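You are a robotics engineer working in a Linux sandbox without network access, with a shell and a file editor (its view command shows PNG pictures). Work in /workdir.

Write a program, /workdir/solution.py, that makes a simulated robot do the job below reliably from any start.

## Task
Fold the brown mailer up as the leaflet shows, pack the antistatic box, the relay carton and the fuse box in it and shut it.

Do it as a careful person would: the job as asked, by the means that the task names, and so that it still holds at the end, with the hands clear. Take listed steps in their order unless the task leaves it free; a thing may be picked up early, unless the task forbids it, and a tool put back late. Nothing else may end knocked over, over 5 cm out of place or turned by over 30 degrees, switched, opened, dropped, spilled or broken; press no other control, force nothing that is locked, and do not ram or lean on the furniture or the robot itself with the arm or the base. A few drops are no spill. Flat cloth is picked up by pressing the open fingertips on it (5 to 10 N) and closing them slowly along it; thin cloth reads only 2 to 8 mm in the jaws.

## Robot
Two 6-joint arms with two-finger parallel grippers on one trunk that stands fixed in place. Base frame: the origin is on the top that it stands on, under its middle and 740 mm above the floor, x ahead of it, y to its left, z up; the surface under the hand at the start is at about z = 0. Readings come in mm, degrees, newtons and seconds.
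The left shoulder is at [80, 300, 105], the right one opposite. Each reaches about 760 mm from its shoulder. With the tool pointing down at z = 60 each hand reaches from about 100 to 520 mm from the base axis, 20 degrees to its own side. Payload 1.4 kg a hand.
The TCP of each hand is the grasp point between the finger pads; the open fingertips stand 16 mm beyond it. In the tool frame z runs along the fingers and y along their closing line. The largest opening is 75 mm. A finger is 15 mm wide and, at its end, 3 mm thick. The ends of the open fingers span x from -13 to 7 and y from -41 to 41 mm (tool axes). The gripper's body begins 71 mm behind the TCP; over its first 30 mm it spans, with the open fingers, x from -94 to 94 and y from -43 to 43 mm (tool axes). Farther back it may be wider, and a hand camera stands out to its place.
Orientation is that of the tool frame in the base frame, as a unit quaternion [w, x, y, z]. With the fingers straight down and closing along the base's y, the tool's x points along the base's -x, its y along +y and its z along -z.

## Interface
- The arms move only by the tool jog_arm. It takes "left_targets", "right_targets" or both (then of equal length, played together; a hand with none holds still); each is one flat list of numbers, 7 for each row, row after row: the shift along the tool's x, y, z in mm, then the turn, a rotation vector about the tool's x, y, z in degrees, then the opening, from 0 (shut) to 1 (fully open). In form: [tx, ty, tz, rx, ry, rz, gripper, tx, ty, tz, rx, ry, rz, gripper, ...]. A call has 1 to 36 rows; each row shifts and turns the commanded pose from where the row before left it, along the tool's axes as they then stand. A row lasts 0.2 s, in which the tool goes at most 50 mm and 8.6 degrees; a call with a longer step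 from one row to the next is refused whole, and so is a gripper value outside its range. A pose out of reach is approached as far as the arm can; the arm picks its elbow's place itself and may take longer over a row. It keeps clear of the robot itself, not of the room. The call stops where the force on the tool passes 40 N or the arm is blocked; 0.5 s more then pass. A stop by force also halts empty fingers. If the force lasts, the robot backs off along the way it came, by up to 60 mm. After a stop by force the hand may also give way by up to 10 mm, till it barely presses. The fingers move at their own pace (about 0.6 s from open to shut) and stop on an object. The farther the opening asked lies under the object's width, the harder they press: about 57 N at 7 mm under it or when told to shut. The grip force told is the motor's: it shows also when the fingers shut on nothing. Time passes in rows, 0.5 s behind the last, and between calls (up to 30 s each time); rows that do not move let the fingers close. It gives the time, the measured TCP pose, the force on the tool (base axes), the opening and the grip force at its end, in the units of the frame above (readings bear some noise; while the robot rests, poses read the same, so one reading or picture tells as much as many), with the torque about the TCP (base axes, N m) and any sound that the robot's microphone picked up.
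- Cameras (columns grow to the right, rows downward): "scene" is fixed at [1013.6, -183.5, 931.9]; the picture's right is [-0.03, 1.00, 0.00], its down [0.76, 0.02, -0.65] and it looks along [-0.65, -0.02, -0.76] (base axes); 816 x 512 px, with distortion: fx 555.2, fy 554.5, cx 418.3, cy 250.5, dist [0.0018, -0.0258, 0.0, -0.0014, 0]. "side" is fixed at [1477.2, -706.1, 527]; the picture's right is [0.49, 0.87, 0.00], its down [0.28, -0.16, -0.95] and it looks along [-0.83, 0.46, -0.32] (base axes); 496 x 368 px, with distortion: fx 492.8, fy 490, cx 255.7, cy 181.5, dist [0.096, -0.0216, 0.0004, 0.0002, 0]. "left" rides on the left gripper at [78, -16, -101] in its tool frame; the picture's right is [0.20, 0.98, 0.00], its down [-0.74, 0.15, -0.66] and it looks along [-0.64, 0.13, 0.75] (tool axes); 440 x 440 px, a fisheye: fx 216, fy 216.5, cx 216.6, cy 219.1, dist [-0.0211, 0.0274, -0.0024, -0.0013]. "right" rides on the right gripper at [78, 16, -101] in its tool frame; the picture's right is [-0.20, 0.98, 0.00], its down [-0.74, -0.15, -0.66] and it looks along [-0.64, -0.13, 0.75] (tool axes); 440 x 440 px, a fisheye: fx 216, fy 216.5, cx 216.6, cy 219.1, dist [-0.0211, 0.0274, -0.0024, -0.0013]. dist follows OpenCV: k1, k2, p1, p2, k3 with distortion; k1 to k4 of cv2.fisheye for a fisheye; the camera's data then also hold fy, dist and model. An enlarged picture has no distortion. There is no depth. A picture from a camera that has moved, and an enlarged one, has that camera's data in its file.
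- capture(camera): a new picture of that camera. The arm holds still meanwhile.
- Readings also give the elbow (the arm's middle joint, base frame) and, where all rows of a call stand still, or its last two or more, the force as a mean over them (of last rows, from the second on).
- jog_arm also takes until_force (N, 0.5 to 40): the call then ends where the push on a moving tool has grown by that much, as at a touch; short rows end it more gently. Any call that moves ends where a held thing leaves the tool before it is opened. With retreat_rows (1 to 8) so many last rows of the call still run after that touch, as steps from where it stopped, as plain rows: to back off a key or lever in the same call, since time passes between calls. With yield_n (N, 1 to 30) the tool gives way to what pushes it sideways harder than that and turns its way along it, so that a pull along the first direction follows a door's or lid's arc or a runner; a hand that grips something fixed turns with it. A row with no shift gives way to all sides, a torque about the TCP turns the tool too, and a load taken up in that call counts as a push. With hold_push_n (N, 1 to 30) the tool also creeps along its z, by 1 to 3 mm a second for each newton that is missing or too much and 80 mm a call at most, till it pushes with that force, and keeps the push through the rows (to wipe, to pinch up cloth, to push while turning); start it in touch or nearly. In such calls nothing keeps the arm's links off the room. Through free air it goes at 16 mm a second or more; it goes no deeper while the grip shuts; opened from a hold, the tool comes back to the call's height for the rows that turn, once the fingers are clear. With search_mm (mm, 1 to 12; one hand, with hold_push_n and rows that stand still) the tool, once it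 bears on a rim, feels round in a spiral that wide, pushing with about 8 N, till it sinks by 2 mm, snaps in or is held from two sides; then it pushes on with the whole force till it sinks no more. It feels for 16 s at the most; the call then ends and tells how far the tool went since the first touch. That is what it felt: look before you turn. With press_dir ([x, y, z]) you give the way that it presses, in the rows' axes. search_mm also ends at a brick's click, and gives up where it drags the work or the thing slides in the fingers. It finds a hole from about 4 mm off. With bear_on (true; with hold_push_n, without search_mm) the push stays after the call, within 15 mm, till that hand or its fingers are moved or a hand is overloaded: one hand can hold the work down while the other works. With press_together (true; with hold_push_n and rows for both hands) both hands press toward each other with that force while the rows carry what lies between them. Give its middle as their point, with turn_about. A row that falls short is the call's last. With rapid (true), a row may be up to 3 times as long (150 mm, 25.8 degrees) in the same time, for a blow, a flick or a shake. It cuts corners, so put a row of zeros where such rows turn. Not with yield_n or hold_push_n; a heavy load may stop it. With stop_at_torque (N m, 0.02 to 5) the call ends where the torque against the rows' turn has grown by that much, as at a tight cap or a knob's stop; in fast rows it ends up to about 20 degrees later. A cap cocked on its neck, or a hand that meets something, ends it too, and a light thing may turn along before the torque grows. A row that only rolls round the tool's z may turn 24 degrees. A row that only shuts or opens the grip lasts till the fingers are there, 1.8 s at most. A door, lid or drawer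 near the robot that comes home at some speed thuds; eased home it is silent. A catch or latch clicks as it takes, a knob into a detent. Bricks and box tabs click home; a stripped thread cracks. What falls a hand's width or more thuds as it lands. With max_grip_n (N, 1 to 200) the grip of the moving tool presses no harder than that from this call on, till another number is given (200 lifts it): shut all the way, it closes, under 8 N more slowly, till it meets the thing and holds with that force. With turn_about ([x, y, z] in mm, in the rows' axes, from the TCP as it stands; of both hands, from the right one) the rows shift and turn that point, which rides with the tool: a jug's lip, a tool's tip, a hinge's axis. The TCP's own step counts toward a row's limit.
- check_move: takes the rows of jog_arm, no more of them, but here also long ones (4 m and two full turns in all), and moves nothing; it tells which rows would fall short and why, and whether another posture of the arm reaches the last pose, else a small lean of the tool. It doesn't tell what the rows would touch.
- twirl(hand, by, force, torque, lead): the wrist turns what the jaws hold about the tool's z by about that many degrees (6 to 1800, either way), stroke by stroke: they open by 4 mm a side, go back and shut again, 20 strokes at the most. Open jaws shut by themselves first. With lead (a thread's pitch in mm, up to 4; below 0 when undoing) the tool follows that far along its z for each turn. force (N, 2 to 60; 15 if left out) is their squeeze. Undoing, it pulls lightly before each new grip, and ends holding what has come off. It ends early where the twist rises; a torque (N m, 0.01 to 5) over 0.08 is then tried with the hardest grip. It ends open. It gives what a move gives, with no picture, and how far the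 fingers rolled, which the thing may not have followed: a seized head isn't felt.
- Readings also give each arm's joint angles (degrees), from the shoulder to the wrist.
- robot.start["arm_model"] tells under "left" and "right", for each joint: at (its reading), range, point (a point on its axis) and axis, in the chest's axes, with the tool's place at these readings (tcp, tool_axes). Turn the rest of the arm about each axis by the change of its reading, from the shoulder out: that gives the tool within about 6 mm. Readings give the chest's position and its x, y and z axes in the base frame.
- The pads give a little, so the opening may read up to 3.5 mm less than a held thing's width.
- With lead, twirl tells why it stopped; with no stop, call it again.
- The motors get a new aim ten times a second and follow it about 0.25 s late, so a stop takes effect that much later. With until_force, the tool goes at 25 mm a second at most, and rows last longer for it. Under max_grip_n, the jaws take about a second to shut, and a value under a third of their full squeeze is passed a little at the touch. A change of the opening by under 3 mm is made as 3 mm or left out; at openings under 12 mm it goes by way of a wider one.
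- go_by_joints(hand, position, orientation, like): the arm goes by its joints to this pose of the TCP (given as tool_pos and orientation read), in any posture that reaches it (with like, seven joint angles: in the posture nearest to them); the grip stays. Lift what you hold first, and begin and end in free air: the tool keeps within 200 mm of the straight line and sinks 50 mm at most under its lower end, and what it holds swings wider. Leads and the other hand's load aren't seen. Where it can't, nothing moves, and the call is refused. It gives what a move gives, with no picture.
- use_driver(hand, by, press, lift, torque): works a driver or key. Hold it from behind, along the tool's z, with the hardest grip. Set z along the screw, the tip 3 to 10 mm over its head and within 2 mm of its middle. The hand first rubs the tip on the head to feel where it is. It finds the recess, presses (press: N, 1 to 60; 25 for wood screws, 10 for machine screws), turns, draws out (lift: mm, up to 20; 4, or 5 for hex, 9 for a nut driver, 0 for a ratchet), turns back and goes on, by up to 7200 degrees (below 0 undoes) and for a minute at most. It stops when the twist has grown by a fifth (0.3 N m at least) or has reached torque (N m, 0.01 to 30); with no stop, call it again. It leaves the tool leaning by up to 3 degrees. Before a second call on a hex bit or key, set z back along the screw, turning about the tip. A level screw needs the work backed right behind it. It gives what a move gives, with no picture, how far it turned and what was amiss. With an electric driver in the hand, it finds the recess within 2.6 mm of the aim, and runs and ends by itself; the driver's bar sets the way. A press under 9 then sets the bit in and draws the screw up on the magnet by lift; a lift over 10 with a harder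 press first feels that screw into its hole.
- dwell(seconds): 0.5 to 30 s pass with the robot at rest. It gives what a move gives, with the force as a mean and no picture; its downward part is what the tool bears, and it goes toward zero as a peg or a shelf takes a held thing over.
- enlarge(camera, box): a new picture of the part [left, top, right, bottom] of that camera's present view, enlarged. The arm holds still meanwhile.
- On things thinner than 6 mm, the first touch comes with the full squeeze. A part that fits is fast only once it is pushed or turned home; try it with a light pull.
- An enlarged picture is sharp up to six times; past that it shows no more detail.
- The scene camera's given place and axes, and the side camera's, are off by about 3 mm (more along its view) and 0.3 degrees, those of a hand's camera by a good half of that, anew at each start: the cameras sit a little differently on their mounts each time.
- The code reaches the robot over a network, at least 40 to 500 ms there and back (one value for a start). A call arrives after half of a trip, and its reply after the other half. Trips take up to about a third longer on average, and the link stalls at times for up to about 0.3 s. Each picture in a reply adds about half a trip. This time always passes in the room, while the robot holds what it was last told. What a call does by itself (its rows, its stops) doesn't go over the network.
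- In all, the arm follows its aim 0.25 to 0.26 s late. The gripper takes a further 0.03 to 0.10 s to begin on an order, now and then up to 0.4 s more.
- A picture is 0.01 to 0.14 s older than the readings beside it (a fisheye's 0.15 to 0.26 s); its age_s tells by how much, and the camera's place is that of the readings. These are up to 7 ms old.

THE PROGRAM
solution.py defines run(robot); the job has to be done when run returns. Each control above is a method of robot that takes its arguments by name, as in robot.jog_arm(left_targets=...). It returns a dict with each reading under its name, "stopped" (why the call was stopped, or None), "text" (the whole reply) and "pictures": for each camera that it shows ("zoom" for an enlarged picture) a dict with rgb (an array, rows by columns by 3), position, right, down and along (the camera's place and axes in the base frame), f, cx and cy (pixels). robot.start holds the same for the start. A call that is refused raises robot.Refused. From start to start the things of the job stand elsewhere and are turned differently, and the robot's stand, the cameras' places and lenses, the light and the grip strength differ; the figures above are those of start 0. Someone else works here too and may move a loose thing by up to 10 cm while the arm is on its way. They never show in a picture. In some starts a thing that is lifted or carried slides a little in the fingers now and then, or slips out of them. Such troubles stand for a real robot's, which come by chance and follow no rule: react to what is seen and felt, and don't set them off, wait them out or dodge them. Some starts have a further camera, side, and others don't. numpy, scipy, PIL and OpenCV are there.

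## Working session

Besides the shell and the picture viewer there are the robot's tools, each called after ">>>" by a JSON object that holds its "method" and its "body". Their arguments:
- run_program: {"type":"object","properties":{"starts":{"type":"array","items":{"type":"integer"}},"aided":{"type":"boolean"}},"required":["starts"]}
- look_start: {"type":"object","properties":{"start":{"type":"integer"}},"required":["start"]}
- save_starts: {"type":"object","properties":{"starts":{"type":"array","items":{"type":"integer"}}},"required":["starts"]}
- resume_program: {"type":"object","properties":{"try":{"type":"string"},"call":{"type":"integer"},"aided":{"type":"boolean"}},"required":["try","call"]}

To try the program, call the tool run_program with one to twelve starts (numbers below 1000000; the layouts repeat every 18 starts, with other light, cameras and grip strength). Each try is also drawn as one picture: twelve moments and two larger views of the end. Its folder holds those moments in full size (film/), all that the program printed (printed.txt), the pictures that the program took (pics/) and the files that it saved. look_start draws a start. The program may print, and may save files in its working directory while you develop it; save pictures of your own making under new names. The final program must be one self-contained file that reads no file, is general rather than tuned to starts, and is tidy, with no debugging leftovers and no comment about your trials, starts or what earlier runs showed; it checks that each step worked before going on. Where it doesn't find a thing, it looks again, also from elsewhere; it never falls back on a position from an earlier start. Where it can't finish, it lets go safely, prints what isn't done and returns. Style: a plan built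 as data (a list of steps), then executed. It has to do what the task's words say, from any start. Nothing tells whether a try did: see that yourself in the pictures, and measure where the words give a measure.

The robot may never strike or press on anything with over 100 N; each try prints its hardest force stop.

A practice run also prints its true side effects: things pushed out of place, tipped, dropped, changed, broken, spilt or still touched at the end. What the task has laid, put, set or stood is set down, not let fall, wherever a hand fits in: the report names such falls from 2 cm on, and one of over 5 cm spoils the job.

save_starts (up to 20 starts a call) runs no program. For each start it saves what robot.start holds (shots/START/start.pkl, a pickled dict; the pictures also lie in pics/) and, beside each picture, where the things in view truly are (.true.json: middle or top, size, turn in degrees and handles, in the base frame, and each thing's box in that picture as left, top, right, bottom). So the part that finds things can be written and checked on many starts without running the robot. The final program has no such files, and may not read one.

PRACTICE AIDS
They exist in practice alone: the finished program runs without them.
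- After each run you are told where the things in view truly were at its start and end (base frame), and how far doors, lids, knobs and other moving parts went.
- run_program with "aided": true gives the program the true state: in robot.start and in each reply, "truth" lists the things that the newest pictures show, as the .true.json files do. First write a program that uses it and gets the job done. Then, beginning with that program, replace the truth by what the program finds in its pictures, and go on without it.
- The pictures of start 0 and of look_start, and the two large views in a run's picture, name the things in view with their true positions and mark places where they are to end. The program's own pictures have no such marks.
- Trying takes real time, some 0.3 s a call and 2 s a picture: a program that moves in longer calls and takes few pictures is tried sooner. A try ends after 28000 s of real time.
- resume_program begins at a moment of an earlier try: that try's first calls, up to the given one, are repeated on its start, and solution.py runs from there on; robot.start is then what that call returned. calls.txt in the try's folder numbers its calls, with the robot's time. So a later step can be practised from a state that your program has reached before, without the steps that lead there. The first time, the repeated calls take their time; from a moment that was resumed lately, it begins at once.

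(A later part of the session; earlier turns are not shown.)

```bash
cd /workdir; cat src/track.py; cat dev/ed.py dev/build.py dev/sim.py; ls runs | tail -30
```

```text
from sight import *


# ---------------------------------------------------------------- following the mailer as it is folded

CREASES = [name for name in PANELS if name != "base"]
SWING = {"front": (0, 130), "back": (0, 130), "lid": (-60, 100), "tuck": (-30, 110), "outer": (0, 110), "inner": (-12, 100),
         "front ear": (-80, 140), "back ear": (-80, 140), "wing": (-30, 130)}
DOUBLED = {"top": 84, "inner": 95, "front ear": 90, "back ear": 90}      # the creases in a side wall that is folded double
SCANNED = [crease for crease in CREASES if crease.rstrip("+-") in SWING]


def build_edges():
    """Points along every panel's edges (panel, place, way out), and every panel as a set of half planes."""
    owners, points, normals, planes = [], [], [], np.zeros((len(PANELS), 12, 3))
    for i, (*_, outline) in enumerate(PANELS.values()):
        outline = outline[::int(np.sign(cv2.contourArea(outline.astype(np.float32), True)))]
        p, n = along(outline, 8)
        owners, points, normals = owners + [i] * len(p), points + list(p), normals + list(n)
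        hull = cv2.convexHull(outline.astype(np.float32))[:, 0]
        for k, (a, b) in enumerate(zip(hull, np.roll(hull, -1, 0))):
            out = unit((b - a)[::-1] * (1, -1))
            planes[i, k] = *out, -out @ a
    return np.array(owners), lifted(np.array(points), 1.5), lifted(np.array(normals)), planes


def hangs_on(panel, crease):
    return panel == crease or (panel != "base" and hangs_on(PANELS[panel][0], crease))


OWNER, SPOT, OUT, HALF_PLANES = build_edges()
MOVES = {crease: np.array([hangs_on(panel, crease) for panel in PANELS])[OWNER] for crease in PANELS}


def frames(angles):
    return np.array([frame(panel, angles) for panel in PANELS])


def first_hit(F, eye, points):
    """How far (mm) the first panel on the line of sight through each point lies behind it; below 0 before it."""
    rays, origins = (points - eye) @ F[:, :3, :3], np.einsum("pi,pij->pj", eye - F[:, :3, 3], F[:, :3, :3])
    share = (1.5 - origins[:, 2:]) / (rays[..., 2] + 1e-9)
    hits = origins[:, None, :2] + share[..., None] * rays[..., :2]
    inside = (HALF_PLANES[..., :2] @ hits.transpose(0, 2, 1) + HALF_PLANES[..., 2:]).max(1) <= 0
    share = np.where(inside & (share > 0), share, np.inf)
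    first = share.argmin(0), np.arange(len(points))
    return (share[first] - 1) * (np.abs(rays[..., 2][first]) + 1e-9)


class Contour:
    """Those of the chosen edge points that stand out from what is behind them, for a view from T (mailer frame)."""

    def __init__(self, view, T, F, chosen):
        self.view, self.T = view, T
        index, eye = np.flatnonzero(chosen), self.T[:3, 3]
        R = F[OWNER[index], :3, :3]
        middle = np.einsum("nij,nj->ni", R, SPOT[index]) + F[OWNER[index], :3, 3]
        out, face = np.einsum("nij,nj->ni", R, OUT[index]), R[..., 2]
        across = np.cross(np.cross(face, out), middle - eye)
        across *= (np.sign((across * out).sum(1)) / (np.linalg.norm(across, axis=1) + 1e-9))[:, None]
        points = middle + 1.5 * np.sign((across * face).sum(1, keepdims=True)) * face
        beside, upon = first_hit(F, eye, np.r_[points + 2 * across, middle - out]).reshape(2, -1)
        keep = (beside > 6) & (upon > -1) & view.holds(view.project(points, self.T), 6)
        self.index, self.points, self.across, self.open = index[keep], points[keep], across[keep], np.isinf(beside[keep])
        self.broad = (across * out).sum(1)[keep] > 0.15

    def profile(self, offsets):
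        """What the picture shows at these distances (mm) outside each point."""
        pixels = self.view.project(self.points[:, None] + np.array(offsets)[:, None] * self.across[:, None], self.T)
        return (sample(image, pixels) for image in self.view.maps)

    def support(self):
        """For each point, how much the picture speaks for an edge there (up to 1) or against it (down to -1)."""
        if not len(self.points):
            return np.zeros(0)
        shade, card, table = self.profile((-6.0, -3.0, 3.0, 6.0))
        step = np.linalg.norm(np.diff(shade, axis=1), axis=-1) @ (-1, 1, -1)
        return self.broad * (card[:, 1] * np.where(self.open, 1 - 1.7 * card[:, 2], np.clip(14 * step - 0.4, -0.5, 0.8)) - table[:, 1])

    def match(self, reach):
        """For each point, how far outside it (mm) the picture's edge lies, and whether there is one."""
        if not len(self.points):
            return np.zeros(0), np.zeros(0, bool)
        steps = np.arange(-reach - 3, reach + 3.1, 0.5)
        shade, card, _ = self.profile(steps)
        strength = np.linalg.norm(gaussian_filter1d(shade, 2, axis=1, order=1), axis=-1)
        strength = strength[:, 6:-6] - 0.5 * (strength[:, :-12] + strength[:, 12:])
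        peaks = (strength >= np.roll(strength, 1, 1)) & (strength >= np.roll(strength, -1, 1)) & (strength > 0.005)
        peaks &= (card[:, :-12] > 0.5) & ((card[:, 12:] < 0.5) == self.open[:, None])
        worth = peaks * np.minimum(strength, 0.02) * (1 - 0.7 * np.abs(steps[6:-6]) / reach)
        return steps[6 + worth.argmax(1)], worth.max(1) > 0


def is_rolled(angles, side):
    """Whether a side wall stands folded double; no other stays upright."""
    return angles["outer" + side] > 72


def is_hidden(angles, crease):
    return crease[:-1] in DOUBLED and is_rolled(angles, crease[-1])


def bent(angles, changes):
    """The angles with some changed, and with what follows from that for the hidden creases."""
    angles = {**angles, **changes}
    return {c: DOUBLED[c[:-1]] if is_hidden(angles, c) else angle for c, angle in angles.items()}


class Fit:
    """The mailer's pose and creases, and small corrections of the cameras' places, fitted to a set of views."""

    def __init__(self, eyes, views, M, angles):
        self.eyes, self.views, self.M, self.angles = eyes, views, M, dict(angles)
        self.errors = {view.camera: np.zeros(6) for view in views}
        self.places = [view.T for view in views]

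    def contours(self, angles, chosen):
        F = frames(angles)
        return [Contour(view, inv(self.M) @ T, F, chosen) for view, T in zip(self.views, self.places)]

    def support(self, angles, crease="base"):
        return np.concatenate([c.support() for c in self.contours(angles, MOVES[crease])])

    def find_pose(self, chosen, reach, step):
        """Try poses within `reach` mm for the one at which the chosen edges best part card from the rest."""
        shifts, turns = np.arange(-reach, reach + 1, step), np.arange(-reach, reach + 1, step) / 3
        grid = lifted(np.stack(np.meshgrid(shifts, shifts), -1).reshape(-1, 2))
        scores = np.zeros((len(turns), len(grid))) - 0.02 * (np.linalg.norm(grid, axis=1) + 3 * np.abs(turns)[:, None])
        for c in self.contours(self.angles, chosen):
            points, across = c.points[c.open][::2], c.across[c.open][::2]
            for score, turn in zip(scores, turns if len(points) else ()):
                inside, outside = (c.view.project((points + s * 0.6 * step * across) @ rot([0, 0, turn]).T + grid[:, None], c.T) for s in (-1, 1))
                score += (sample(c.view.maps[1], inside) * (1 - sample(c.view.maps[1], outside)) * c.view.holds(outside)).sum(1)
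        turn, shift = np.unravel_index(np.argmax(scores), scores.shape)
        self.M = self.M @ place(*grid[shift, :2], turns[turn])

    def scan(self, angles, crease):
        """The angles with this crease where the views best support the panels that hang on it."""
        if is_hidden(angles, crease):
            return bent(angles, {})
        low, high = SWING[crease.rstrip("+-")]
        top = lambda a: {"top" + crease[-1]: max(a - 18, 0)} if crease.startswith("inner") else {}      # it bends along with the inner wall
        tries = [bent(angles, {crease: a, **top(a)}) for a in np.arange(low, high + 1, 4.0)] + [angles]
        return max(tries, key=lambda a: self.support(a, crease).sum() + 3 * (a is angles))

    def refine(self, loose, reaches):
        """Least squares on the edges' offsets; every unknown is a screw motion of the edge points."""
        start, moved = self.angles, np.zeros(3)
        spread = np.r_[30, 30, 10, [15 if c in loose else 2.5 for c in CREASES],
                       np.concatenate([(0.25, 0.25, 0.3, 0.8, 0.8, 0.8) if v.camera in HANDS else (0.08, 0.08, 0.08, 1, 1, 2) for v in self.views])]
        for reach in reaches:
            F, rows, offsets = frames(self.angles), [], []
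            hinges = [(F[i + 1, :3, :3] @ (PANELS[c][2][1], -PANELS[c][2][0], 0), apply(F[i + 1], (*PANELS[c][1], 1.5))) for i, c in enumerate(CREASES)]
            for k, c in enumerate(self.contours(self.angles, MOVES["base"])):
                offset, found = c.match(reach)
                turning = lambda axis, p: np.radians((np.cross(axis, c.points - p) * c.across).sum(1))
                J = np.zeros((len(offset), len(spread)))
                J[:, :3 + len(CREASES)] = np.transpose([*c.across.T[:2], turning(UP, 0), *[turning(*hinge) * MOVES[crease][c.index] for hinge, crease in zip(hinges, CREASES)]])
                if c.view.camera in HANDS:
                    _, P, A = self.eyes.rig.arm[c.view.camera].chain(c.view.posture[0] + self.eyes.errors[c.view.camera][6:])
                    camera = [turning(a, p) for a, p in zip(A @ self.M[:3, :3], apply(inv(self.M), P))]
                else:
                    camera = [turning(a, c.T[:3, 3]) for a in c.T[:3, :3].T] + [c.across @ a for a in c.T[:3, :3].T]
                J[:, 3 + len(CREASES) + 6 * k:][:, :6] = -np.transpose(camera)
                rows, offsets = rows + [J[found]], offsets + [offset[found]]
            J, offsets, x = np.vstack(rows), np.concatenate(offsets), np.zeros(len(spread))
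            so_far = np.r_[moved, [self.angles[c] - start[c] for c in CREASES], np.concatenate(list(self.errors.values()))]
            for scale in (reach, reach / 3, max(reach / 6, 0.8)):
                weights = 0.3 / (1 + ((offsets - J @ x) / scale) ** 2)
                information = (J.T * weights) @ J + np.diag(spread ** -2.0)
                x = np.linalg.solve(information, (J.T * weights) @ offsets - so_far / spread ** 2)
            moved, self.M = moved + x[:3], self.M @ place(*x[:3])
            self.angles = bent(self.angles, {c: self.angles[c] + d for c, d in zip(CREASES, x[3:])})
            for k, (view, d) in enumerate(zip(self.views, x[3 + len(CREASES):].reshape(-1, 6))):
                error = self.errors[view.camera] = self.errors[view.camera] + d
                self.places[k] = (self.eyes.true_place(view, self.eyes.errors[view.camera] + np.r_[np.zeros(6), error])
                                  if view.camera in HANDS else view.T @ nudge(np.roll(error, 3)))

    def solve(self, expected, doubtful, search):
        """Scan the `doubtful` creases, both as they were and as `expected`, then any other that doesn't fit."""
        if search:
            steady = MOVES["base"] & ~np.any([MOVES[c] for c in doubtful], axis=0)
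            self.find_pose(steady, 96, 12)
            self.find_pose(steady, 12, 4)
        guesses, loose = [self.angles] + [bent(self.angles, expected)] * bool(expected), set(doubtful)
        for crease in filter(loose.__contains__, SCANNED):
            guesses = [self.scan(angles, crease) for angles in guesses]
        self.angles = max(guesses, key=lambda angles: self.support(angles).sum())
        self.refine(loose, (9, 6, 4))
        for crease in SCANNED:
            support = self.support(self.angles, crease)
            if support.sum() < 0.4 * np.abs(support).sum() - 1:
                self.angles = self.scan(self.angles, crease)
                loose.add(crease)
        self.refine(loose, (5, 3, 3))
        support = self.support(self.angles)
        self.worth, self.share = support.sum(), support.sum() / (np.abs(support).sum() + 30)
        return self


def track(eyes, views, M, angles, expected):
    """The best fit to the views, from the mailer's last known state and the angles that the last step aimed at."""
    for view in views:
        tint = cv2.blur(view.tint, (3, 3)) - view.table
        share = tint @ CARD_TINT / (CARD_TINT @ CARD_TINT)
        card = (share > 0.55) & (share < 4) & (np.abs(tint @ unit(CARD_TINT[::-1] * (-1, 1))) < 0.04 + 0.025 * share)
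        table = ~card & (np.linalg.norm(tint, axis=-1) < 0.055)
        view.maps = [m.astype(np.float32) for m in (np.dstack([view.log[..., 1], 1.5 * view.tint]), card, table)]
    best = Fit(eyes, views, M, angles).solve(expected, expected, True)
    flaps = [c for c in CREASES if c[-1] in "+-"]
    for doubtful, search in (({*flaps, *expected}, True), (CREASES, False)):
        if best.share < 0.72:
            best = max(best, Fit(eyes, views, M, angles).solve(expected, doubtful, search), key=lambda fit: fit.worth)
    return best
def sub(p,*pairs):
    p='/workdir/src/'+p+'.py'; s=open(p).read()
    for a,b in pairs:
        assert s.count(a)==1,(p,s.count(a),a)
        s=s.replace(a,b)
    open(p,'w').write(s)
def block(p,first,after,text):
    p='/workdir/src/'+p+'.py'; s=open(p).read(); a=s.index(first); b=s.index(after,a+1) if after else len(s)
    open(p,'w').write(s[:a]+text+s[b:])
"""concatenate src into one file, without the dev notes"""
import re,sys,ast
out=[]
for m in 'core shape sight track hand fold job plan'.split():
    s=open(f'/workdir/src/{m}.py').read()
    s=re.sub(r'^from (core|shape|sight|track|hand|fold|job) import \*\n+','',s,flags=re.M)
    s=re.sub(r'^ *(hand\.job|self)\.note\(.*\n','',s,flags=re.M)
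    s=s.replace('    def note(self, *args):\n        pass\n\n','')
    s=re.sub(r'^ *self\.misfit = .*\n','',s,flags=re.M)
    out.append(s.strip('\n'))
s=open('/workdir/src/head.txt').read()+'\n\n\n'.join(out)+'\n'
ast.parse(s); assert 'note' not in s
open(sys.argv[1] if len(sys.argv)>1 else '/workdir/out/built.py','w').write(s); print(len(s.split('\n')),'lines')
"""offline: perfect arms and perfect sight; reports clearances with the detailed hull model"""
import sys,time,copy; sys.path[:0]=['/workdir/src']; sys.path.append('/workdir/dev')
from plan import *; import gt, model
np.set_printoptions(suppress=True,precision=1,linewidth=200)
OLD=lambda A:{k.replace('front ear','fear').replace('back ear','bear'):v for k,v in A.items()}
LOW=[]
class Fake:
    class Refused(Exception): pass
    def __init__(s,n): s.start=gt.start(n); s.t=0; s.width=2
    def jog_arm(s,**kw):
        r=dict(stopped=None,text='')
        for h in HANDS:
            if h+'_targets' in kw:
                R=np.reshape(kw[h+'_targets'],(-1,7)); n=len(R)
                if np.linalg.norm(R[:,:3],axis=1).max()>50 or np.linalg.norm(R[:,3:6],axis=1).max()>8.6: print('  ROW TOO LONG',np.linalg.norm(R[:,:3],axis=1).max(),np.linalg.norm(R[:,3:6],axis=1).max())
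            a=s.job.rig.arm[h]; q=a.goal-a.offset; T=a.fk(q); x,y,z,w=Rotation.from_matrix(T[:3,:3]).as_quat()
            r.update({h+'_tool_pos':list(T[:3,3]),h+'_orientation':[w,x,y,z],h+'_joint angles':list(np.insert(q,2,0)),h+'_opening':max(a.grip,s.width),h+'_finger_force':14})
        s.t+=0.2*n+0.6; return r
class Sim(Job):
    def __init__(s,n,report=True,jitter=0):
        f=Fake(n); f.job=s; Job.__init__(s,f); s.n=n; s.packing=False; s.report=report; s.trace={h:[] for h in HANDS}; s.count=0; s.tag=''; s.jit=jitter
        for h in HANDS:
            def row(q,bend,grip,a=s.rig.arm[h],h=h): s.trace[h].append((q,grip)); return Arm.row(a,q,bend,grip)
            s.rig.arm[h].row=row
        s.rig.move=s.move; s.eyes.capture=lambda c:s.v; s.eyes.enlarge=lambda *a:None; s.eyes.calibrate=lambda v,M:s.M
        s.v=s.eyes.view('scene',f.start['pictures']['scene']); s.T=gt.truth(n)
    def spot(s,item,views,z=0,near=None):
        if item.T is None: x,y,z,a=s.T[item.name]; item.T=place(x+s.jit*np.random.randn(),y+s.jit*np.random.randn(),a)
        return True
    def side(s,h): Job.side(s,h); s.locks[h.side]=2
    def pick(s,item,*a): s.rig.robot.width=item.size[1]; Job.pick(s,item,*a)
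    def put(s,*a): Job.put(s,*a); s.rig.robot.width=2
    def measure(s,views,expected): s.angles.update(expected); return True
    def look(s,expected=None): s.angles.update(expected or {}); Job.look(s,expected)
    def note(s,tag,*a):
        s.tag=tag; w=tag.split(); k=a[0].side if a else ''
        if w[0]=='tuck': s.angles['tuck']=min(57,int(w[1]))
        if w[0]=='start': s.angles['wing'+k]=35
        if w[0]=='pinch' and s.stage==2: s.angles['lid']=-15
        if w[0]=='wing': s.angles['wing'+k]=min(90,int(w[1])+30)
        if w[0]=='front' and w[1]!='ear': s.angles['front']=min(90,int(w[1])+5)
        if w[1:2]==['ear']: s.angles[w[0]+' ear'+k]=min(77,int(w[2])+10)
        if w[0]=='back' and w[1]!='ear': s.angles.update(back=int(w[1]),lid=int(w[2]))
        if w[0]=='lid' and len(w)>1: s.angles['lid']=int(w[1])
        if w[0]=='wall': s.angles['front']=90
        if w[0]=='raise' and not is_rolled(s.angles,'-' if k=='+' else '+'): s.angles['front']=68
        if w[0]=='raise': s.angles['outer'+k]=50
        if w[0]=='in': s.rig.robot.width=8.5
        if w[0]=='again': s.angles.update({'outer'+k:90,'top'+k:80,'inner'+k:100})
    def move(s,**kw):
        for h in HANDS: s.trace[h].clear()
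        Rig.move(s.rig,**kw); s.count+=1
        if not s.report or s.M is None: return
        A=s.rig.arm; n=max(map(len,s.trace.values())); I=sorted({*range(0,n,2),n-1}); P={h:{i:model.parts(h,*(s.trace[h][i] if s.trace[h] else (A[h].goal,A[h].grip))) for i in I} for h in HANDS}
        for h in HANDS:
            if h not in kw: continue
            LOW.extend((s.stage,*p,s.count) for i in I for nm,H,T in P[h][i] if nm not in('foot','upper') for p in model.tf(T,H.P) if p[2]<27 and s.stage>=0 and not s.packing)
            free=any(not w.straight for w in kw[h]); o=[]; other=P['left' if h=='right' else 'right']; shape=OLD(s.angles)
            for name,fn,lim in(('card',lambda i:model.card(P[h][i],s.M,shape,skip=('tipP','tipM')),8 if free else 0),('floor',lambda i:model.floor(P[h][i]),10),('own',lambda i:model.own(P[h][i]),25),('other',lambda i:model.gap(P[h][i],other[i]+model.MAST),22)):
                v,i=min((fn(i),i) for i in I)
                if v[0]<lim: o.append(f'{name}{v}@{i+1}/{n}')
            w=kw[h][-1]
            if w.T is not None:
                F=A[h].fk(A[h].goal); e=np.linalg.norm(rotvec((inv(w.T)@F)[:3,:3])); d=np.linalg.norm(apply(F,w.tip)-apply(w.T,w.tip))
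                if e>5 or d>1.5: o.append(f'off {e:.0f}deg {d:.0f}mm q={A[h].goal.round()}')
            if o: print(f'  [{s.count} {s.tag}]',h[0],'FREE' if free else '',' '.join(o).replace("'",''))
import job as JOB
FB=JOB.find_blank
def play(n,first=0,last=99,report=True,jitter=0):
    JOB.find_blank=FB; j=Sim(n,report and first==0,jitter); j.survey(); P=make_plan(j); JOB.find_blank=lambda v:(None,0)
    for i,st in enumerate(P[:last+1]):
        j.report=report and i>=first; j.rig.robot.width=60 if st.act is pry else 2; j.tag=''; j.packing=st.name.startswith('pack')
        if j.report: print(i,st.name,f't={j.rig.robot.t:.0f}')
        carry_out(j,st)
    return j
if __name__=='__main__': play(*map(int,sys.argv[1:]))
062_start1
062_start12
062_start13
062_start5
063_start13
064_start5
065_start18
065_start19
065_start20
065_start21
065_start22
065_start23
065_start24
065_start25
065_start26
065_start27
065_start28
065_start29
066_start30
066_start31
066_start32
066_start33
066_start34
066_start35
066_start36
066_start37
066_start38
066_start39
066_start40
066_start41
```

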